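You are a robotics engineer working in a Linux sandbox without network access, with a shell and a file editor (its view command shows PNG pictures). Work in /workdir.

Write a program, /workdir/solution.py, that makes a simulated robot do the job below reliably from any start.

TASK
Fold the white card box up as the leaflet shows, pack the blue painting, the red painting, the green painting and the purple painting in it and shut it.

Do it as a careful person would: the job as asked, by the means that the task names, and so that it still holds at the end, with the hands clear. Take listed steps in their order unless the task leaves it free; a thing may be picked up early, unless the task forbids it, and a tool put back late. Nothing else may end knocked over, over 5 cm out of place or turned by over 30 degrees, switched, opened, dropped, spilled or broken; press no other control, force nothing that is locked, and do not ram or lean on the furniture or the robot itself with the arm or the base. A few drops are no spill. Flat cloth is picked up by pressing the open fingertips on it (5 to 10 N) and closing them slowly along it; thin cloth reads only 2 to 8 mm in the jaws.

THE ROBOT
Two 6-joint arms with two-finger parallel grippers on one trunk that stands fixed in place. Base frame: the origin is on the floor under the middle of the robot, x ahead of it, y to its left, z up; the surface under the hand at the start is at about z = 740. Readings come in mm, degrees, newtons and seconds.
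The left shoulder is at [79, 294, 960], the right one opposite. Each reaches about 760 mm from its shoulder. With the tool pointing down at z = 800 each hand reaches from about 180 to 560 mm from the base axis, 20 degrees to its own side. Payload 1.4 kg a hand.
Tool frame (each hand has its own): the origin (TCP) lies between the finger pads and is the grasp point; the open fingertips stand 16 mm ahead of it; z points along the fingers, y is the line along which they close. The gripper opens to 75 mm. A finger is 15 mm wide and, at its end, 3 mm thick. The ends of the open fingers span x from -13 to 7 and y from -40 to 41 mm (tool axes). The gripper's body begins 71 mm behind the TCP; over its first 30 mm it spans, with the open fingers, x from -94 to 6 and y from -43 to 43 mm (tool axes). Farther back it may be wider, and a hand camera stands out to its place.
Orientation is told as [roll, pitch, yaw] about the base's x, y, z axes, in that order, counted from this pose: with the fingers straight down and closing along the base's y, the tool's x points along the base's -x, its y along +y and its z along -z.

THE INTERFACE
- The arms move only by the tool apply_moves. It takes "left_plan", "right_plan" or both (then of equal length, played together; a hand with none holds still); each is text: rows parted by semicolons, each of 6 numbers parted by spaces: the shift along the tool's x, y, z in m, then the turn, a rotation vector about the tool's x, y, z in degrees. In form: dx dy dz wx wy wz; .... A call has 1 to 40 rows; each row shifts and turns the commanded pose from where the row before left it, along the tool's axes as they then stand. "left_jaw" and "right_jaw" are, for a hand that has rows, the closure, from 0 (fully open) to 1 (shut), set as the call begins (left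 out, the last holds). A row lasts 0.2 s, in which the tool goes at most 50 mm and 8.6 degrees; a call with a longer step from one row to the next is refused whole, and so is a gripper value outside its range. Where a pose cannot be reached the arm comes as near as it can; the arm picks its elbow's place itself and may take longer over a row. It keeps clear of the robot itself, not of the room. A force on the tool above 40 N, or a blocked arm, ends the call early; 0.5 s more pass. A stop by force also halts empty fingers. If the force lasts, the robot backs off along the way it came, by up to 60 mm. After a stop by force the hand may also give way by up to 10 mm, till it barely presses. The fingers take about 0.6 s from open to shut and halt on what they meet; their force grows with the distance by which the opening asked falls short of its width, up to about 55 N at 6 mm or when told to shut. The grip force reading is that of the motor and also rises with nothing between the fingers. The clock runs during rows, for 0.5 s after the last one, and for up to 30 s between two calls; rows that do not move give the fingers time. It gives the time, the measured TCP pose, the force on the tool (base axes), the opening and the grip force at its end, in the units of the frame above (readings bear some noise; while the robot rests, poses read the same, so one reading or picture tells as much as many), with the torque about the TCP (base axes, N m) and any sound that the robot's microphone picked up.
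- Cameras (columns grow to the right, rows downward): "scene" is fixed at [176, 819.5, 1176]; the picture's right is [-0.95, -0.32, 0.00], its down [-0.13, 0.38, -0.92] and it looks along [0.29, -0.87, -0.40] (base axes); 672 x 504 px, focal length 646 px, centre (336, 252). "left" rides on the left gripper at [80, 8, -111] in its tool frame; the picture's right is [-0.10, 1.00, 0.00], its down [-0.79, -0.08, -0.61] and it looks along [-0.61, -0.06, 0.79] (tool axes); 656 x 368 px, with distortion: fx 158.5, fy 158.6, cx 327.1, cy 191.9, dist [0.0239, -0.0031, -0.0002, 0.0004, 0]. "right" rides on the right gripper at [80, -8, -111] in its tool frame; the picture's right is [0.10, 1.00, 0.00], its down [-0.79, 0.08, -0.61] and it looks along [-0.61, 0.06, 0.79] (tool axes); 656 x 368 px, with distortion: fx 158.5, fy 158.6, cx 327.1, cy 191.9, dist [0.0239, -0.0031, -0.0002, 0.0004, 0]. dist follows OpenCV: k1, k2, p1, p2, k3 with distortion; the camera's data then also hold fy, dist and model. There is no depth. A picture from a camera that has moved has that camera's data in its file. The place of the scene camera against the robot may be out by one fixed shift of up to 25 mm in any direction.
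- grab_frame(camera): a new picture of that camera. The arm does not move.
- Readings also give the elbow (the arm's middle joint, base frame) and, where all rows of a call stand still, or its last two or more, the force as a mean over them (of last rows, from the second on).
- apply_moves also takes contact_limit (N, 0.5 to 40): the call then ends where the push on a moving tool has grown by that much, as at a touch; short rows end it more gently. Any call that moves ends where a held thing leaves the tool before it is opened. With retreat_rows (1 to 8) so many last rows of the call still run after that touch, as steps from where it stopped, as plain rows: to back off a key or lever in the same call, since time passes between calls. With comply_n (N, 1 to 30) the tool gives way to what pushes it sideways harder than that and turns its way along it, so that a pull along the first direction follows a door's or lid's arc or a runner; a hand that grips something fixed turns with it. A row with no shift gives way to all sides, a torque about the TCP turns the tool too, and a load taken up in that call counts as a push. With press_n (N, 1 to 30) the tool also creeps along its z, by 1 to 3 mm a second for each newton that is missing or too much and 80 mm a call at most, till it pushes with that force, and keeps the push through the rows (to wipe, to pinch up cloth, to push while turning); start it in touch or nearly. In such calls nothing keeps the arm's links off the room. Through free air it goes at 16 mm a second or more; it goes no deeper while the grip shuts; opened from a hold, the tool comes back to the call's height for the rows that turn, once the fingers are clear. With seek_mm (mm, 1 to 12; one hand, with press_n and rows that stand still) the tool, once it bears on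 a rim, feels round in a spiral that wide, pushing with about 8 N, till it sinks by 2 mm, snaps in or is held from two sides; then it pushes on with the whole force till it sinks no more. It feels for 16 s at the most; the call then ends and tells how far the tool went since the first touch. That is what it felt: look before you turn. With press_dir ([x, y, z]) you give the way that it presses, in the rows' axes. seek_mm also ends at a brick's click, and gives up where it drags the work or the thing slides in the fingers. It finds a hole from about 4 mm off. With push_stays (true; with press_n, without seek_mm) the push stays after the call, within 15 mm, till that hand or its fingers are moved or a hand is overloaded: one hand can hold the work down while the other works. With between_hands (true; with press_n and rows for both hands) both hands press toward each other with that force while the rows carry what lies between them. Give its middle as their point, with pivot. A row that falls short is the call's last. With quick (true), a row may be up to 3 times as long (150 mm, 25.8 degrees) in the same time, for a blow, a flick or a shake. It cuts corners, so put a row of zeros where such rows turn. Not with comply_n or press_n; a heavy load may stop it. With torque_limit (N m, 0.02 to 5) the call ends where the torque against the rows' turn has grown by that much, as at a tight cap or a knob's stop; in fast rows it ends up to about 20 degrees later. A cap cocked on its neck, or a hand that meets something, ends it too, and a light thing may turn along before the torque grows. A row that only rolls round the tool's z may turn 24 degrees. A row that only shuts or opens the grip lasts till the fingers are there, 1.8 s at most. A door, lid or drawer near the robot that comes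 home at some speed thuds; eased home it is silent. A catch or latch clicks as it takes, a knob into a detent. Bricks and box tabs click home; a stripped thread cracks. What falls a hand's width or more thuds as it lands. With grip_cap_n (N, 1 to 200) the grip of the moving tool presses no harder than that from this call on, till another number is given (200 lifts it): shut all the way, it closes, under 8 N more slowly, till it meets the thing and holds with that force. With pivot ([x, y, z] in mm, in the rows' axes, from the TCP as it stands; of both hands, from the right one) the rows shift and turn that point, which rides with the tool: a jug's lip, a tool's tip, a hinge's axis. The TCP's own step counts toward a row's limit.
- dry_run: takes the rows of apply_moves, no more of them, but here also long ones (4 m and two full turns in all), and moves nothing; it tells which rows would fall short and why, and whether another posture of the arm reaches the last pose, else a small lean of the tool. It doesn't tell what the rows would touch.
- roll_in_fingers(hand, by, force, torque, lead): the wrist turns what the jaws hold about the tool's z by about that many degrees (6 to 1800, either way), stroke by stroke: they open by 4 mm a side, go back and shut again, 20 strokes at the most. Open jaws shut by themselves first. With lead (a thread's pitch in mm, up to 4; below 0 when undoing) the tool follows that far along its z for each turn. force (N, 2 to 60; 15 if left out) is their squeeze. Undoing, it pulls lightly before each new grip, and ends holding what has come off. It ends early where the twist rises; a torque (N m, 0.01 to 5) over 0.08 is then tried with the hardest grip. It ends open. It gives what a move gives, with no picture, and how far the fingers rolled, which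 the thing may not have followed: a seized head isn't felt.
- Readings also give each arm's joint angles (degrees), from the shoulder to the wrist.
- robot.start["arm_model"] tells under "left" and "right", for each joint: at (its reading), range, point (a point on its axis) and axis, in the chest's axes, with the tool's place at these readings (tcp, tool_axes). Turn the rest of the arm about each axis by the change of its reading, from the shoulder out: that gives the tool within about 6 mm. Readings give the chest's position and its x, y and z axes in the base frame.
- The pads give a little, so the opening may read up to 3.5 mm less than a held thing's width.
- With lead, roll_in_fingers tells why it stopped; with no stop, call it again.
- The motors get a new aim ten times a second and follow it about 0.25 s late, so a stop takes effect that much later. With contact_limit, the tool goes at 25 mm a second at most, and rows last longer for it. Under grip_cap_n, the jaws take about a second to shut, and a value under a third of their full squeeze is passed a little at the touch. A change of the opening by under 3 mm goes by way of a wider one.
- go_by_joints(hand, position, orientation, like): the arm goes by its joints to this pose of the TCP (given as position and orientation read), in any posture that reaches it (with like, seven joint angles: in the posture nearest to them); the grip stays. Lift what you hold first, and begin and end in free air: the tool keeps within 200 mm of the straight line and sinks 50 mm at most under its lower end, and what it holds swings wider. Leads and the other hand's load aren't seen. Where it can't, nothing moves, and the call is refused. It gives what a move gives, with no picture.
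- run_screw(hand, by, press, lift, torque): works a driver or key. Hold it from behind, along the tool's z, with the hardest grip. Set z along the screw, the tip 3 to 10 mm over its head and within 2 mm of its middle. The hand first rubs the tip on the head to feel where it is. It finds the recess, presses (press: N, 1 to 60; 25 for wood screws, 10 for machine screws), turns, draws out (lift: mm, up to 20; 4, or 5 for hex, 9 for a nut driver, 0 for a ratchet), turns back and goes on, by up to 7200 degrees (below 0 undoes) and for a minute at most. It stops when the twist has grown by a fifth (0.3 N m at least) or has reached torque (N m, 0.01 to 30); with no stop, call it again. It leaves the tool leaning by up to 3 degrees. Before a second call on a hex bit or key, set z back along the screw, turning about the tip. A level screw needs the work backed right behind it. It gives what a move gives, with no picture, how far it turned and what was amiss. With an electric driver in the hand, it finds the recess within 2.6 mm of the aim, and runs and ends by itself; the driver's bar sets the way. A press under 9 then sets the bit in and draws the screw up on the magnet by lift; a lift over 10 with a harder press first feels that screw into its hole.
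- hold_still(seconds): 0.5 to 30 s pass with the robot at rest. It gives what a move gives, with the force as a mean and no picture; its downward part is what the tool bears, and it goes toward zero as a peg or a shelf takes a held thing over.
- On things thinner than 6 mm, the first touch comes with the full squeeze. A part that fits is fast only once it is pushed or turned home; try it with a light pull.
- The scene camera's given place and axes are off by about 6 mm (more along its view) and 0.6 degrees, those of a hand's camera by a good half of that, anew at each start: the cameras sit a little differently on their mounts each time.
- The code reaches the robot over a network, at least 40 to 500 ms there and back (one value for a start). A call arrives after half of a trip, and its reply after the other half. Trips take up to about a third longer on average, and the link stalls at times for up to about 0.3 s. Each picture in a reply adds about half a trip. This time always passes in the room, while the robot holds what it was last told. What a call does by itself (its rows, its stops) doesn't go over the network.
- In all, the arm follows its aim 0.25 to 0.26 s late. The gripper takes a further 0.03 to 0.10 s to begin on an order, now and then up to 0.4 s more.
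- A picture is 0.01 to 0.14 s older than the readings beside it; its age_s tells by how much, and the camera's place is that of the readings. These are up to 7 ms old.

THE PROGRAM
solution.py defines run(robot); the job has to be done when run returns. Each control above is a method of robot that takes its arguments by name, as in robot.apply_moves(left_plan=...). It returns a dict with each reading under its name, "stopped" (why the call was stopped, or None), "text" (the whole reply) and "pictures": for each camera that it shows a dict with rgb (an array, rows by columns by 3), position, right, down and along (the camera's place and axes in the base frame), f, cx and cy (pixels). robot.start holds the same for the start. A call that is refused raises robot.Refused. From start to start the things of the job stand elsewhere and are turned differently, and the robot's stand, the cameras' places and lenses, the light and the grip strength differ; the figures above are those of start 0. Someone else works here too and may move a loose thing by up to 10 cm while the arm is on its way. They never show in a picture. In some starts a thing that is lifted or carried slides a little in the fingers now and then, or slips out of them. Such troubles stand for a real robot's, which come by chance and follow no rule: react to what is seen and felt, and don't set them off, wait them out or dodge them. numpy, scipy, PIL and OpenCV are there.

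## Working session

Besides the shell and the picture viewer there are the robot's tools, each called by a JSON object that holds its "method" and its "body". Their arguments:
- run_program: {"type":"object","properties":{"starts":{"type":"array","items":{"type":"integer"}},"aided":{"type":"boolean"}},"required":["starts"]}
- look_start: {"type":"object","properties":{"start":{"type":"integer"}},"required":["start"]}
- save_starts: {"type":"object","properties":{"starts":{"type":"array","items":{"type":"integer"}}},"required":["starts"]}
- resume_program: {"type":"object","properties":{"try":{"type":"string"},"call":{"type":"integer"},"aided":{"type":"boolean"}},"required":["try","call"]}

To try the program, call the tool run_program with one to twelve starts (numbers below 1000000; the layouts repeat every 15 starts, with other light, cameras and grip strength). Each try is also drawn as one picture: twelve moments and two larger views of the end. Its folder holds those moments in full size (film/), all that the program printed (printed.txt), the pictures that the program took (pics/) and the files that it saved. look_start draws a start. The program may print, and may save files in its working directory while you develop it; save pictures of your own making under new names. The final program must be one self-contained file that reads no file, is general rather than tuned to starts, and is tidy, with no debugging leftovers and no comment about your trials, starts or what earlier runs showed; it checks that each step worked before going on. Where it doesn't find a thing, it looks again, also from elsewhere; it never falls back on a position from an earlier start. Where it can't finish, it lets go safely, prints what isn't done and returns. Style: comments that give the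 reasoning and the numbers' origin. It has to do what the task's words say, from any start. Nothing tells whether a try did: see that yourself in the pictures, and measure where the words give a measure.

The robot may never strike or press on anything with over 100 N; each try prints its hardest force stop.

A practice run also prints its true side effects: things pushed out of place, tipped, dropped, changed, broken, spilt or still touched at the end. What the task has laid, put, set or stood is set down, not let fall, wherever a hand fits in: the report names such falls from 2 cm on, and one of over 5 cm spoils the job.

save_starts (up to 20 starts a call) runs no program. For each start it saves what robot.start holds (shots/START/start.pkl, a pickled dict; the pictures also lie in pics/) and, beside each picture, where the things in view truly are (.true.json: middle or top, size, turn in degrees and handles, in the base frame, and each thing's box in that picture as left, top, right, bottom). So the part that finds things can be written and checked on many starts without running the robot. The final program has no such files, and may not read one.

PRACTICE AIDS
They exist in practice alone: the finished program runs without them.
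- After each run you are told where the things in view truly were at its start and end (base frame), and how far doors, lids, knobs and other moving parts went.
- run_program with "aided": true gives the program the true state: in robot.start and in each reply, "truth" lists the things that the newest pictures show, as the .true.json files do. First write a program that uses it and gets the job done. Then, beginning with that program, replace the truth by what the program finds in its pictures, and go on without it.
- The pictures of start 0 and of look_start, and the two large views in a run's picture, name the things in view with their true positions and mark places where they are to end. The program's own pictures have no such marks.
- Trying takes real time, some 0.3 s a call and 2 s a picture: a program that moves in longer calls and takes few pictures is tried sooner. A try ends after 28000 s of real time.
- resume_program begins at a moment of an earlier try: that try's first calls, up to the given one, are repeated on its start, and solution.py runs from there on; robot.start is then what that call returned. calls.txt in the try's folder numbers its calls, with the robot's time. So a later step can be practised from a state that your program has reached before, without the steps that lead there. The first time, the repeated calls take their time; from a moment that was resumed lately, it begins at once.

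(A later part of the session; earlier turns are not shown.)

```bash
cd /workdir/dev && ls -la && wc -l p_*.py && cat mk.sh
```

```text
total 432
drwxr-xr-x  2 agent agent  4096 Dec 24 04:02 .
drwxr-xr-x 15 agent agent  4096 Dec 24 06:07 ..
-rw-r--r--  1 agent agent  1251 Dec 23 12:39 e1.py
-rw-r--r--  1 agent agent  1547 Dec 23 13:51 e10.py
-rw-r--r--  1 agent agent  1803 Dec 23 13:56 e11.py
-rw-r--r--  1 agent agent  3181 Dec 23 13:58 e12.py
-rw-r--r--  1 agent agent   704 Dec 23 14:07 e13.py
-rw-r--r--  1 agent agent  1615 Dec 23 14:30 e14.py
-rw-r--r--  1 agent agent  2263 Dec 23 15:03 e15.py
-rw-r--r--  1 agent agent  1754 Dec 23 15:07 e16.py
-rw-r--r--  1 agent agent   678 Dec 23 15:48 e17.py
-rw-r--r--  1 agent agent  1514 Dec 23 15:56 e18.py
-rw-r--r--  1 agent agent   938 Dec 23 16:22 e19.py
-rw-r--r--  1 agent agent  1280 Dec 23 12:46 e2.py
-rw-r--r--  1 agent agent   979 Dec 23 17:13 e20.py
-rw-r--r--  1 agent agent   788 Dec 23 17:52 e21.py
-rw-r--r--  1 agent agent  1355 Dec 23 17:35 e22.py
-rw-r--r--  1 agent agent   184 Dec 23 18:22 e23.py
-rw-r--r--  1 agent agent   147 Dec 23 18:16 e24.py
-rw-r--r--  1 agent agent  1129 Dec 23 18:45 e25.py
-rw-r--r--  1 agent agent   595 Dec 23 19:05 e26.py
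-rw-r--r--  1 agent agent   130 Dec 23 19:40 e27.py
-rw-r--r--  1 agent agent   561 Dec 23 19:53 e28.py
-rw-r--r--  1 agent agent  1161 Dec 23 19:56 e29.py
-rw-r--r--  1 agent agent  1022 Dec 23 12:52 e3.py
-rw-r--r--  1 agent agent   267 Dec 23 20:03 e30.py
-rw-r--r--  1 agent agent  2707 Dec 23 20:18 e31.py
-rw-r--r--  1 agent agent   101 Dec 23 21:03 e32.py
-rw-r--r--  1 agent agent   404 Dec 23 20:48 e33.py
-rw-r--r--  1 agent agent   142 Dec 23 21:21 e34.py
-rw-r--r--  1 agent agent   142 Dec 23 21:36 e35.py
-rw-r--r--  1 agent agent  1530 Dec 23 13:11 e4.py
-rw-r--r--  1 agent agent  1402 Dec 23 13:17 e5.py
-rw-r--r--  1 agent agent  1574 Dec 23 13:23 e6.py
-rw-r--r--  1 agent agent  1514 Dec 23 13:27 e7.py
-rw-r--r--  1 agent agent  2286 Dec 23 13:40 e8.py
-rw-r--r--  1 agent agent  2047 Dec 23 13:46 e9.py
-rw-r--r--  1 agent agent  1097 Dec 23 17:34 fit2.py
-rw-r--r--  1 agent agent  5104 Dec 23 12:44 fit_outline.py
-rw-r--r--  1 agent agent  2952 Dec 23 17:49 fitcol.py
-rw-r--r--  1 agent agent   615 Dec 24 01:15 folds.py
-rw-r--r--  1 agent agent  1832 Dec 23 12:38 kin.py
-rwxr-xr-x  1 agent agent   283 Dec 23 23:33 lg.sh
-rw-r--r--  1 agent agent  2035 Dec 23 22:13 lib.py
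-rw-r--r--  1 agent agent   695 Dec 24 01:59 m1.py
-rwxr-xr-x  1 agent agent   350 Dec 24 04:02 mk.sh
-rw-r--r--  1 agent agent  2804 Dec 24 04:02 mock.py
-rw-r--r--  1 agent agent 13526 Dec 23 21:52 old_see.py
-rw-r--r--  1 agent agent  1717 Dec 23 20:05 opt.py
-rw-r--r--  1 agent agent  1160 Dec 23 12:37 ortho.py
-rw-r--r--  1 agent agent   649 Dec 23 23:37 ov.py
-rw-r--r--  1 agent agent 19332 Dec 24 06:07 p_arm.py
-rw-r--r--  1 agent agent 14543 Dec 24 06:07 p_bench.py
-rw-r--r--  1 agent agent  4831 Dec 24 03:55 p_cal.py
-rw-r--r--  1 agent agent  7788 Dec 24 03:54 p_core.py
-rw-r--r--  1 agent agent 10127 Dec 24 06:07 p_dev.py
-rw-r--r--  1 agent agent  2916 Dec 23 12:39 p_devmove.py
-rw-r--r--  1 agent agent 20100 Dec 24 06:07 p_fold.py
-rw-r--r--  1 agent agent 10925 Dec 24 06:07 p_job.py
-rw-r--r--  1 agent agent 14622 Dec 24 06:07 p_lid.py
-rw-r--r--  1 agent agent  3626 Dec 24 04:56 p_paint.py
-rw-r--r--  1 agent agent  2820 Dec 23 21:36 p_script.py
-rw-r--r--  1 agent agent 25790 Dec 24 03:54 p_see.py
-rw-r--r--  1 agent agent   740 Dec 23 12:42 sheet.py
-rw-r--r--  1 agent agent   847 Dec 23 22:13 snaps.py
-rw-r--r--  1 agent agent  1128 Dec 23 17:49 spheres.npy
-rw-r--r--  1 agent agent   212 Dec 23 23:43 sub.py
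-rwxr-xr-x  1 agent agent   516 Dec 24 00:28 sum.sh
-rw-r--r--  1 agent agent  1097 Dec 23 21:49 t_col.py
-rw-r--r--  1 agent agent   621 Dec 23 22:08 t_dbg.py
-rw-r--r--  1 agent agent  1007 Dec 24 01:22 t_dz.py
-rw-r--r--  1 agent agent   848 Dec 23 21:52 t_fit.py
-rw-r--r--  1 agent agent  1448 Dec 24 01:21 t_late.py
-rw-r--r--  1 agent agent  1737 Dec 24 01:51 t_look.py
-rw-r--r--  1 agent agent   875 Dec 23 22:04 t_p.py
-rw-r--r--  1 agent agent  1280 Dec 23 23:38 t_paint.py
-rw-r--r--  1 agent agent   858 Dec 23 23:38 t_shows.py
-rw-r--r--  1 agent agent  1283 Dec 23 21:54 t_track.py
   349 p_arm.py
   266 p_bench.py
    87 p_cal.py
   211 p_core.py
   144 p_dev.py
    49 p_devmove.py
   343 p_fold.py
   222 p_job.py
   238 p_lid.py
    56 p_paint.py
    44 p_script.py
   455 p_see.py
  2464 total
#!/bin/bash
# mk.sh [python lines]: dev build; mk.sh final: plain build
cd /workdir/dev; cat p_core.py p_see.py p_paint.py p_arm.py p_cal.py p_bench.py p_fold.py p_lid.py p_job.py > ../solution.py
if [ "$1" != final ]; then cat p_dev.py >> ../solution.py; for l in "$@"; do echo "$l" >> ../solution.py; done; fi; python3 -m py_compile ../solution.py
```

```bash
cd /workdir/dev && cat p_core.py p_arm.py
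```

```text
"""Folds a white card box up as its leaflet shows, packs four paintings in it and shuts it.

The blank is modelled as hinged panels. Its place and the angles of its creases are fitted to the edges in the hand cameras'
pictures before and after every piece of work, and each step of the job is repeated until the pictures show it done. While it
is still flat, the blank is also the target against which both arms are calibrated. The arms are soft, so a force is asked for
by commanding the hand as far beyond its place as the joints' stiffness needs for it.

Lengths are in mm, angles in degrees and forces in newtons. Poses are 4 x 4 matrices in the base frame. A hand's pose is that
of the point between its fingertips, and a hand's `gap` is its opening.
"""
import collections
import contextlib
import functools
import itertools

import cv2
import numpy as np
from scipy.optimize import least_squares
from scipy.spatial import ConvexHull
from scipy.spatial.distance import cdist
from scipy.spatial.transform import Rotation


class Trouble(Exception):
    """A piece of work did not come off."""


class Slip(Trouble):
    """The controller stopped a move because a panel that touched both fingers has left one of them."""


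class Moved(Exception):
    """A thing is not where it was when the work on it was planned."""


# ------------------------------------------------------------------------------------------------------------------ geometry

X, Y, Z = np.eye(3)
# The bench's height as the task gives it. Whatever it is off by goes into the arms' calibration.
TABLE = 740.0


def rot(axis, deg):
    axis = np.asarray(axis, float)
    return cv2.Rodrigues(axis / np.linalg.norm(axis) * np.radians(deg))[0]


def rotvec(R):
    return np.degrees(Rotation.from_matrix(R).as_rotvec())


def tf(R=None, p=None):
    """The pose with these axes and this origin."""
    T = np.eye(4)
    if R is not None:
        T[:3, :3] = R
    if p is not None:
        T[:3, 3] = p
    return T


def inv(T):
    return tf(T[:3, :3].T, -T[:3, :3].T @ T[:3, 3])


def ap(T, P):
    """Applies a pose to a point or to an array of points."""
    return np.asarray(P, float) @ T[:3, :3].T + T[:3, 3]


def about(axis, deg, point):
    """The turn about an axis through a point."""
    R, point = rot(axis, deg), np.asarray(point, float)
    return tf(R, point - R @ point)


def shifted(T, d):
    return tf(T[:3, :3], T[:3, 3] + np.asarray(d, float))


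def nudge(T, x):
    """The pose turned about its own origin by the rotation vector x[:3] and shifted by x[3:6]."""
    return tf(cv2.Rodrigues(np.radians(x[:3]))[0] @ T[:3, :3], T[:3, 3] + x[3:6])


def slid(T, step):
    """The pose moved over the bench by (x, y, yaw)."""
    return tf(rot(Z, step[2]) @ T[:3, :3], T[:3, 3] + [step[0], step[1], 0])


def blend(A, B, t):
    """The pose a share t of the way from A to B."""
    w = Rotation.from_matrix(A[:3, :3].T @ B[:3, :3]).as_rotvec()
    return tf(A[:3, :3] @ cv2.Rodrigues(w * t)[0], A[:3, 3] * (1 - t) + B[:3, 3] * t)


def wrap(deg):
    return (deg + 180.0) % 360.0 - 180.0


def heading(v):
    return np.degrees(np.arctan2(v[1], v[0]))


def yaw_of(T):
    return heading(T[:3, 0])


def flat_pose(x, y, yaw):
    return tf(rot(Z, yaw), [x, y, TABLE])


def gone(A, B, reach):
    """How far a thing of this reach has gone over the bench from one pose to the other, at its worst end."""
    return np.linalg.norm(A[:2, 3] - B[:2, 3]) + reach * np.radians(abs(wrap(yaw_of(A) - yaw_of(B))))


# ---------------------------------------------------------------------------------------------------------------- kinematics

HANDS = ('left', 'right')
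SIGN = {'left': -1.0, 'right': 1.0}
# The tool's axes with the fingers straight down, and with all wrist joints in their middle.
DOWN = np.diag([-1.0, 1.0, -1.0])
HOME = np.array([[0.0, 0, 1], [0, 1, 0], [-1, 0, 0]])
# The ranges of the six joints that move and the lengths of the links, from the robot's arm_model.
LIMITS = np.array([[-148, 173], [-88, 118], [2, 175], [-88, 88], [2, 178], [-118, 118.0]])
UPPER, FORE, WRIST = 264.0, np.array([245.0, 60.0]), 74.0
# The fingertips stand this far ahead of the TCP.
TIP = 15.5
WRIST_TO_TIP = np.array([44.0, 0.0, 166.3 + TIP])


def other(hand):
    return HANDS[1 - HANDS.index(hand)]


def arm_base(hand):
    return np.array([60.0, -300.0 * SIGN[hand], 960.0])


def link_frames(hand, q):
    """The frames of the upper arm, the forearm, the two wrist links and the fingertips, for six joint angles."""
    s = SIGN[hand]
    R1 = rot(Z, s * q[0])
    R2 = R1 @ rot(Y, q[1])
    R3 = R2 @ rot(Y, q[2] - 90)
    R4 = R3 @ rot(Y, q[3])
    R5 = R4 @ rot(Z, -s * (q[4] - 90))
    R = R5 @ rot(X, s * q[5]) @ HOME
    shoulder = arm_base(hand) + R1 @ [20, 0, 0]
    elbow = shoulder + R2 @ [0, 0, UPPER]
    fourth = elbow + R3 @ [FORE[0], 0, FORE[1]]
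    wrist = fourth + R4 @ [WRIST, 0, 0]
    return np.array([tf(R2, shoulder), tf(R3, elbow), tf(R4, fourth), tf(R5, wrist), tf(R, wrist + R @ WRIST_TO_TIP)])


def forward(hand, q):
    """The fingertips' pose, and each joint's point and axis."""
    s, F = SIGN[hand], link_frames(hand, q)
    across = F[0, :3, 1]
    points = np.array([arm_base(hand), *F[[0, 1, 2, 3, 3], :3, 3]])
    return F[4], points, np.array([s * Z, across, across, across, -s * F[2, :3, 2], s * F[3, :3, 0]])


def inverse(hand, T):
    """The joint angles (elbow up) for a pose, and the least room left to a joint's end or to 15 degrees from a straight arm."""
    s = SIGN[hand]
    w = T[:3, 3] - T[:3, :3] @ WRIST_TO_TIP - arm_base(hand)
    yaw = heading(w)
    M = rot(Z, -yaw) @ T[:3, :3] @ HOME.T
    side = np.degrees(np.arcsin(np.clip(M[1, 0], -1, 1)))
    pitch = np.degrees(np.arctan2(-M[2, 0], M[0, 0]))
    if pitch < -90:
        pitch += 360
    roll = np.degrees(np.arctan2(-M[1, 2], M[1, 1]))
    r = np.hypot(w[0], w[1]) - 20 - WRIST * np.cos(np.radians(pitch))
    h = w[2] + WRIST * np.sin(np.radians(pitch))
    d, fore = np.hypot(r, h), np.hypot(*FORE)
    bend = np.arccos(np.clip((d * d - UPPER ** 2 - fore ** 2) / (2 * UPPER * fore), -1, 1))
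    lean = np.degrees(np.arctan2(r, h) - np.arctan2(fore * np.sin(bend), UPPER + fore * np.cos(bend)))
    elbow = np.degrees(bend) + heading(FORE)
    q = np.array([s * yaw, lean, elbow, pitch - lean - elbow + 90, 90 - s * side, s * roll])
    return q, min(joint_room(q), np.degrees(bend) - 15 - max(0, d - UPPER - fore))


def joint_room(q):
    return min((q - LIMITS[:, 0]).min(), (LIMITS[:, 1] - q).min())


def read_pose(reply, hand):
    R = Rotation.from_euler('xyz', reply[hand + '_orientation'], degrees=True).as_matrix() @ DOWN
    return tf(R, reply[hand + '_position'] + TIP * R[:, 2])


def tool(p, yaw=0.0, pitch=0.0, roll=0.0):
    """A hand's pose at p. With pitch the fingers point ahead, away from the camera's side; with roll they point to the left."""
    return tf(rot(Z, yaw) @ rot(Y, -pitch) @ rot(X, roll) @ DOWN, p)


def hand_parts(gap):
    """Points on each finger, on the gripper's body and on its camera, after the task's figures and the hands' pictures.

    A finger is a wedge: straight on the camera's side, sloping back at 45 degrees on the other, and thicker toward its root.
    """
    fingers = [[(x, side * (gap / 2 + outside * (3 + 0.3 * d)), -d)
                for d in (0, 8, 16, 24, 32, 40, 45, 50, 55, 70) for outside in (0, 1)
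                for x in np.linspace(max(-95, -6 - d - 2.3 * max(0, d - 40)), 6, 2 + d // 7)] for side in (-1, 1)]
    body = [(x, y, z) for x in range(-94, 7, 20) for y in (-50, 0, 50) for z in (-62, -87, -117, -150, -200)]
    camera = [(x, y, z) for x in (70, 105) for y in (-20, 20) for z in (-100, -135)]
    return [np.array(part, float) for part in (*fingers, body, camera)]


# ------------------------------------------------------------------------------------------------------------------ the arms

# How the soft joints behave, identified from commands, readings and the hand cameras' poses as seen against the blank.
STIFFNESS = np.array([80, 80, 80, 10, 10, 10]) * np.pi / 180  # N m for each degree that a joint lags its command
DEAD_BAND = np.array([0.28, 0.68, 0.55, 0.38, 0.4, 0.38])  # degrees by which friction stops a joint short
BACKLASH = np.array([0.125, 0.03, 0.02, 0.03, 0.04, 0.03])  # degrees by which a link trails its motor
SAG = np.array([0, 0.04, 0.1, 0.4, 0.5, 0.5])  # degrees for each N m by which a link bends away from its reading
PLAY = np.array([0, 0, 0, 0.06, 0.06, 0.06])  # degrees of play, taken up by the least load
MASSES = np.array([0, 1.5, 1.0, 0.45, 0.4, 0.8])  # kg, of the link beyond each joint

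# Balls (link, x, y, z, radius) that cover an arm with the margin that its controller keeps, as dry_run tells it.
BALLS = np.array([(0, 0, 0, 264, 50), (0, 0, 0, 204, 52), (1, 16, 0, 60, 80), (1, 120, 0, 60, 28), (1, 175, 0, 60, 30),
                  (1, 229, 0, 62, 45), (1, 252, 0, 62, 45), (2, 22, 0, 0, 42), (2, 84, 0, 46, 25), (2, 55, 0, 71, 30),
                  (3, -10, 0, 5, 29), (3, 5, 0, 72, 30), (4, -45, 0, -164, 30), (4, -45, 0, -110, 40), (4, 82, 0, -128, 26),
                  (4, 43, 0, -140, 12), (4, -45, 0, -60, 25)]
                 + [(4, x, side * y, z, r) for side in (1, -1)
                    for x, y, z, r in ((3, 55, -76, 10), (-45, 52, -80, 13), (-85, 53, -76, 12), (-15, 36, -20, 15))], float)
# The heights at which hands may cross the bench, from just over the tray's walls to over the raised lid.
HEIGHTS = TABLE + np.array([75, 110, 150, 190, 220])
# Where a hand is out of the other one's way and still looks toward the box.
PARK = {hand: tool([290, -380 * SIGN[hand], 920], 30 * SIGN[hand]) for hand in HANDS}
OPEN = 75


def jacobian(hand, q):
    T, points, axes = forward(hand, q)
    return np.vstack([np.cross(axes, T[:3, 3] - points).T * np.pi / 180, axes.T])


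def weight_torque(hand, q):
    """The torque (N m) of the arm's own weight about each joint."""
    T, P, A = forward(hand, q)
    centres = np.array([P[0], (P[1] + P[2]) / 2, (P[2] + P[3]) / 2, (P[3] + P[4]) / 2, P[4], ap(T, [-35, 0, -105])])
    lever = np.cumsum((MASSES[:, None] * centres)[::-1], 0)[::-1] - np.cumsum(MASSES[::-1])[::-1, None] * P
    return -9.81e-3 * (A[:, 0] * lever[:, 1] - A[:, 1] * lever[:, 0])


def balls(hand, q):
    F = link_frames(hand, q)[BALLS[:, 0].astype(int)]
    return np.einsum('kij,kj->ki', F[:, :3, :3], BALLS[:, 1:4]) + F[:, :3, 3]


def apart(joints):
    """The least room between the two arms at these joint angles."""
    return (cdist(*(balls(hand, joints[hand]) for hand in HANDS)) - BALLS[:, 4] - BALLS[:, 4:]).min()


def trunk_room(hand, q):
    """The room between an arm and the robot's stand, which the controller guards out to x = 160, |y| = 430 and z = 875."""
    P = balls(hand, q)
    beyond = np.c_[P[:, 0], np.abs(P[:, 1]), P[:, 2]] - [160, 430, 875]
    return (np.linalg.norm(np.maximum(beyond, 0), axis=1) + np.minimum(beyond.max(1), 0) - BALLS[:, 4]).min()


def hand_room(T, gap, panels):
    """How far the hand at T stays from these panels, each given as the move into its frame and its bounds there."""
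    P, least = ap(T, np.vstack(hand_parts(gap))), 50.0
    for into, low, high in panels:
        Q = ap(into, P)
        least = min(least, np.linalg.norm(Q - np.clip(Q, low, high), axis=1).min())
    return least


def waypoint(w):
    """A pose, or a pose with a force or with a force and a moment, as (pose, push)."""
    return (w[0], np.r_[w[1], 0, 0, 0][:6]) if isinstance(w, tuple) else (w, np.zeros(6))


def row(A, B):
    """The shift and the turn of the TCP, in its own axes, that take the fingertips from A to B."""
    D = inv(A @ tf(None, -TIP * Z)) @ B @ tf(None, -TIP * Z)
    return D[:3, 3], rotvec(D[:3, :3])


class Arm:
    """What is known of one arm: its calibration, what it was told and where it has got to.

    `errors` holds six joint offsets and the turn and shift of the arm's base. `told` is the commanded pose, `q` the joints'
    readings, `aim` the readings that were meant and `push` the force and moment (N mm) that the fingertips were to exert.
    `way` and `slack` tell which way each command and each joint last went (-1 to 1), which friction and backlash depend on.
    """

    def __init__(self, hand, start):
        self.hand, self.errors, self.told = hand, np.zeros(12), read_pose(start, hand)
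        view = View(start['pictures'][hand])
        self.mount, self.tint = inv(self.told) @ view.pose, view.tint
        self.band, self.bias, self.trim = DEAD_BAND.copy(), np.zeros(6), np.zeros(6)
        self.way, self.slack, self.push = np.zeros(6), np.zeros(6), np.zeros(6)
        self.q = inverse(hand, self.told)[0]
        self.read(start)
        self.aim, self.sure = self.q.copy(), True

    def read(self, reply):
        q = inverse(self.hand, read_pose(reply, self.hand))[0]
        self.slack = np.clip(self.slack + (q - self.q) / 0.25, -1, 1)
        self.q = q
        self.force = np.array(reply[self.hand + '_wrist_force'], float)
        self.torque = np.array(reply[self.hand + '_torque'], float)
        self.width = reply[self.hand + '_gripper_width']

    def halt(self, moved):
        """After a stop the controller may aim at the measured pose. For a hand that stood, the force tells whether it does."""
        lag = inverse(self.hand, self.told)[0] - self.q
        felt = self.effort(self.q, -np.r_[self.force, 1000 * self.torque]) / STIFFNESS
        if moved or np.linalg.norm((lag - felt) * STIFFNESS) > np.linalg.norm(felt * STIFFNESS) + 1:
            self.told = forward(self.hand, self.q + felt * (np.linalg.norm(self.force) > 6))[0]
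            self.aim, self.push, self.trim = self.q.copy(), np.zeros(6), np.zeros(6)
        self.sure = False

    def effort(self, q, push):
        """The joint torques (N m) that make the fingertips exert a push."""
        J = jacobian(self.hand, q)
        return J[:3].T @ push[:3] * (0.18 / np.pi) + J[3:].T @ push[3:] / 1000

    def give(self, q, slack, effort):
        """How far the links lie from the joints' readings."""
        torque = weight_torque(self.hand, q) - effort
        return SAG * torque + PLAY * np.tanh(torque / 0.1) - BACKLASH * slack

    def stand(self, errors):
        base = tf(None, arm_base(self.hand))
        return nudge(base, errors[6:]) @ inv(base)

    def model(self, links, errors):
        return self.stand(errors) @ forward(self.hand, links + errors[:6])[0]

    @property
    def links(self):
        """The links' angles. The load on them shows in how far the joints lag beyond their friction."""
        lag = inverse(self.hand, self.told)[0] - self.q - self.bias
        return self.q + self.give(self.q, self.slack, STIFFNESS * (lag - np.clip(lag, -self.band, self.band)))

    @property
    def pose(self):
        """Where the fingertips truly are."""
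        return self.model(self.links, self.errors)

    @property
    def goal(self):
        """Where they were meant to be."""
        return self.model(self.aim + self.give(self.aim, self.way, self.effort(self.aim, self.push)), self.errors)

    def joints(self, G, push=np.zeros(6)):
        """The joint readings at which the fingertips truly are at G, and the room left to the joints' ends."""
        q, room = inverse(self.hand, inv(self.stand(self.errors)) @ G)
        q = q - self.errors[:6]
        q = q - self.give(q, self.way, self.effort(q, push))
        return q, min(room, joint_room(q))

    def room(self, G):
        """Degrees to spare at G; 3 mm from the robot's stand count as one."""
        q, room = self.joints(G)
        return min(room, trunk_room(self.hand, q) / 3 - 3)

    def bearable(self, q, push, stuck=False):
        """The push, cut down (sideways first) to what the controller lets pass, if need be with the arm `stuck` where it is.

        It calls an arm blocked once the command lies 28 degrees of a joint or 80 mm beyond it; under load it allows 50 mm and
        4 mm a newton, up to 150 mm. Some 20 mm of that are kept in hand.
        """
        pushes = push * np.clip(np.linspace(0, 2, 81)[:, None] - [1, 1, 0, 1, 1, 1], 0, 1)
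        turn = self.effort(q, pushes.T).T / STIFFNESS + stuck * (q - self.q)
        lag = np.linalg.norm(turn @ jacobian(self.hand, q)[:3].T, axis=1)
        allowed = np.clip(30 + 4 * np.linalg.norm(pushes[:, :3], axis=1), 62, 128) + 8 * stuck
        return pushes[np.flatnonzero((lag < allowed) & (np.abs(turn).max(1) < 25)).max(initial=0)]

    def hardest(self, G):
        """The greatest upright force that can be asked for at G."""
        return self.bearable(self.joints(G)[0], np.r_[40 * Z, 0, 0, 0])[2]

    def order(self, q, push):
        """The pose to command so that the joints come to rest at q while the fingertips exert `push`."""
        free = q + self.effort(q, push) / STIFFNESS
        self.way = np.clip(self.way + (free - self.aim - self.effort(self.aim, self.push) / STIFFNESS) / 0.12, -1, 1)
        self.aim, self.push = q, push
        q = np.clip(free + self.band * self.way + self.bias + self.trim, LIMITS[:, 0] + 1.5, LIMITS[:, 1] - 1.5)
        q[2] = max(q[2], 24.0)  # The arm is straight at 14 degrees, where the controller might flip the elbow.
        return forward(self.hand, q)[0]

    def learn(self):
        """After a long free move, what is left of the error tunes the friction and weight terms."""
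        error = np.clip(self.aim - self.q + self.trim, -0.6, 0.6)
        self.band = np.clip(self.band + 0.12 * error * self.way, 0.6 * DEAD_BAND, 1.6 * DEAD_BAND)
        self.bias = np.clip(self.bias + 0.2 * error, -0.8, 0.8)


class Rig:
    """Both arms, moved in true poses of the point between their fingertips."""

    def __init__(self, robot):
        self.robot, self.heard = robot, ''
        self.arms = {hand: Arm(hand, robot.start) for hand in HANDS}

    def __getitem__(self, hand):
        return self.arms[hand]

    def play(self, plans, jaws=None, **options):
        """Runs lists of (joint angles, push), split up where a row would pass 50 mm or 8.6 degrees, in calls of 40 rows."""
        count = max(len(plan) for plan in plans.values())
        plans = {h: plan + plan[-1:] * (count - len(plan)) for h, plan in plans.items()}
        orders = {h: [self[h].told] + [self[h].order(*aim) for aim in plan] for h, plan in plans.items()}
        steps = []
        for i in range(count):
            rows = [row(*poses[i:i + 2]) for poses in orders.values()]
            n = int(np.ceil(max(max(np.linalg.norm(d) / 48, np.linalg.norm(w) / 8.3, 1e-6) for d, w in rows)))
            steps += [{h: blend(*poses[i:i + 2], (k + 1) / n) for h, poses in orders.items()} for k in range(n)]
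        for part in (steps[first:first + 40] for first in range(0, len(steps), 40)):
            call = dict(options)
            for hand in plans:
                poses = [self[hand].told] + [step[hand] for step in part]
                rows = ('%.6f %.6f %.6f %.4f %.4f %.4f' % (*d / 1000, *w) for d, w in map(row, poses, poses[1:]))
                call[hand + '_plan'] = ';'.join(rows)
                if jaws and hand in jaws:
                    call[hand + '_jaw'] = float(np.clip(1 - jaws[hand] / OPEN, 0, 1))
            reply = self.robot.apply_moves(**call)
            self.heard += reply['text']
            for hand, arm in self.arms.items():
                arm.told = part[-1].get(hand, arm.told)
                arm.read(reply)
            if reply['stopped'] or 'out of reach' in reply['text']:
                for hand, arm in self.arms.items():
                    arm.halt(hand in plans)
                raise (Slip if 'left the tool' in reply['text'] else Trouble)(reply['stopped'] or 'a place is out of reach')

    def joints_at(self, hand, G, push=np.zeros(6)):
        """The joint angles for G. A few degrees short will do, as the orders are cut to the joints' ranges."""
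        q, room = self[hand].joints(G, push)
        if room < -4:
            raise Trouble('a place is out of the %s arm\'s reach' % hand)
        return q

    def move(self, paths, jaws=None, mm=10.0, deg=5.0, rest=0, **options):
        """Straight lines through each hand's waypoints, by at most `mm`, `deg` and 2.5 N a row; then `rest` rows of standing."""
        paths = {h: [waypoint(w) for w in (path if isinstance(path, list) else [path])] for h, path in paths.items()}
        plans, here = {h: [] for h in paths}, {h: (self[h].goal, self[h].push) for h in paths}

        def rows(A, a, B, b):
            turn = np.linalg.norm(rotvec(A[:3, :3].T @ B[:3, :3]))
            return int(np.ceil(max(np.linalg.norm(B[:3, 3] - A[:3, 3]) / mm, turn / deg, np.linalg.norm(b[:3] - a[:3]) / 2.5, 1e-6)))
        for i in range(max(len(path) for path in paths.values())):
            there = {h: path[min(i, len(path) - 1)] for h, path in paths.items()}
            n = max(rows(*here[h], *there[h]) for h in paths)
            for h, t in itertools.product(paths, np.arange(1, n + 1) / n):
                push = here[h][1] * (1 - t) + there[h][1] * t
                q = self.joints_at(h, blend(here[h][0], there[h][0], t), push)
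                plans[h].append((q, self[h].bearable(q, push)))
            here = there
        self.play({h: plan + plan[-1:] * rest for h, plan in plans.items()}, jaws, **options)

    def press(self, paths, jaws=None, **options):
        """A move that folds card. A panel that leaves a finger makes the controller stop, so the move is then taken up again."""
        ends = {h: path[-1] if isinstance(path, list) else path for h, path in paths.items()}
        for way in (paths, ends, ends):
            with contextlib.suppress(Slip):
                self.move(way, jaws, **options)
                break

    def grip(self, hand, G, force, width):
        """Shuts the fingers at G on a thing of this width, waiting on if they were slow to start."""
        for rest in (4, 2):
            self.move({hand: G}, {hand: 0}, rest=rest, grip_cap_n=force)
            if self[hand].width < width + 2:
                break

    def reachable(self, hand, G, beside=None, room=5):
        """G, drawn toward the arm and leant outward until the joints have room, and so has the other arm if it is at `beside`."""
        out = (G[:3, 3] - arm_base(hand)) * [1, 1, 0]
        out /= np.linalg.norm(out)
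        for k in range(30):
            T = shifted(about(np.cross(out, Z), min(2.0 * k, 40), G[:3, 3]) @ G, -3.0 * k * out)
            q, spare = self[hand].joints(T)
            if spare >= room and (beside is None or apart({hand: q, other(hand): self[other(hand)].joints(beside)[0]}) > 20):
                return T
        return G

    def lifted(self, hand, T, height):
        return T if T[2, 3] >= height else self.reachable(hand, shifted(T, Z * (height - T[2, 3])), room=0)

    def crossing(self, at, goals, over, count):
        """The joint angles at which the hands cross from `at` to the goals, no lower than `over`."""
        ends = [{h: self[h].joints(self.lifted(h, T, over))[0] for h, T in poses.items()} for poses in (at, {**at, **goals})]
        return [{h: ends[0][h] * (1 - t) + ends[1][h] * t for h in at} for t in np.linspace(0, 1, count)]

    def travel(self, goals, jaws=None, panels=()):
        """Flies the hands over the standing panels: together, in turn, or with one parked first, whichever keeps them apart."""
        def merit(stages):
            # The ends of a flight are given, so it is the room on the way that counts.
            at, least = {h: self[h].goal for h in HANDS}, 30
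            for stage in stages:
                way = self.crossing(at, stage, HEIGHTS[0], 13)
                least = min(least, *(apart(q) + 25 * abs(k / 6 - 1) ** 3 for k, q in enumerate(way)))
                at.update(stage)
            return least - len(stages)

        def clears(stage, over):
            way = self.crossing({h: self[h].goal for h in stage}, stage, over, 11)
            return all(hand_room(self[h].model(q[h], self[h].errors), OPEN, panels) > 18 for q in way for h in stage)
        final = {**{h: self[h].goal for h in HANDS}, **goals}
        ways = [[goals]] + [[{h: goals[h]} for h in order if h in goals] for order in (HANDS, HANDS[::-1])]
        ways += [[{a: PARK[a]}, {b: final[b]}, {a: final[a]}] for a, b in (HANDS, HANDS[::-1])]
        for stage in max(ways, key=merit):
            over = next((over for over in HEIGHTS if clears(stage, over)), HEIGHTS[-1])
            self.fly(stage, {h: gap for h, gap in (jaws or {}).items() if h in stage}, over)

    def fly(self, goals, jaws=None, over=None):
        """Through free air by the joints, easing in at the end; with `over`, by way of that height above both ends."""
        stops = {}
        for hand, G in goals.items():
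            arm = self[hand]
            above = [arm.joints(self.lifted(hand, T, over))[0] for T in (arm.goal, G)] if over else []
            stops[hand], arm.trim = [arm.aim, *above, self.joints_at(hand, G)], np.zeros(6)
        plans, legs = {hand: [] for hand in goals}, 3 if over else 1
        for i in range(legs):
            # These degrees a row keep the tool within about what one row allows.
            n = int(np.ceil(max(np.max(np.abs(q[i + 1] - q[i]) / [4, 4, 5, 7, 7, 8]) for q in stops.values()))) + 1
            shares = 1 - (1 - np.arange(1, n + 1) / n) ** (1.4 if i == legs - 1 else 1)
            for hand, q in stops.items():
                plans[hand] += [(q[i] + (q[i + 1] - q[i]) * t, np.zeros(6)) for t in shares]
        self.play(plans, jaws)
        for hand in goals:
            self.resync(self[hand])
            self[hand].learn()

    def resync(self, arm):
        """After a stop the commanded pose is only roughly known. Telling it outright, in free air, makes the rows exact again."""
        if arm.sure:
            return
        turn = Rotation.from_matrix(arm.told[:3, :3] @ DOWN).as_euler('xyz', degrees=True)
        with contextlib.suppress(self.robot.Refused):
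            arm.read(self.robot.go_by_joints(hand=arm.hand, position=ap(arm.told, -TIP * Z).tolist(), orientation=turn.tolist()))
            arm.sure = True

    def settle(self, hand, within):
        """Works off the error that friction has left, in free air. A joint that has overshot must first cross its dead band."""
        arm = self[hand]
        for _ in range(4):
            if np.linalg.norm(arm.pose[:3, 3] - arm.goal[:3, 3]) <= within:
                break
            error = arm.aim - arm.q
            wrong = np.abs(error) * np.linalg.norm(jacobian(hand, arm.q)[:3], axis=0) > 0.45 * within
            change = np.where(wrong & (error * arm.way < 0), -0.25 * arm.band * np.sign(error), 0.8 * error * wrong)
            arm.trim, arm.way = np.clip(arm.trim + change, -1.5, 1.5), np.where(wrong, np.sign(error), arm.way)
            self.play({hand: [(arm.aim, arm.push)]})

    def look(self, hand):
        picture, arm = self.robot.grab_frame(camera=hand)['pictures'][hand], self[hand]
        return View(picture, arm.tint, arm.pose @ arm.mount, [(each.pose, each.width) for each in self.arms.values()])
```

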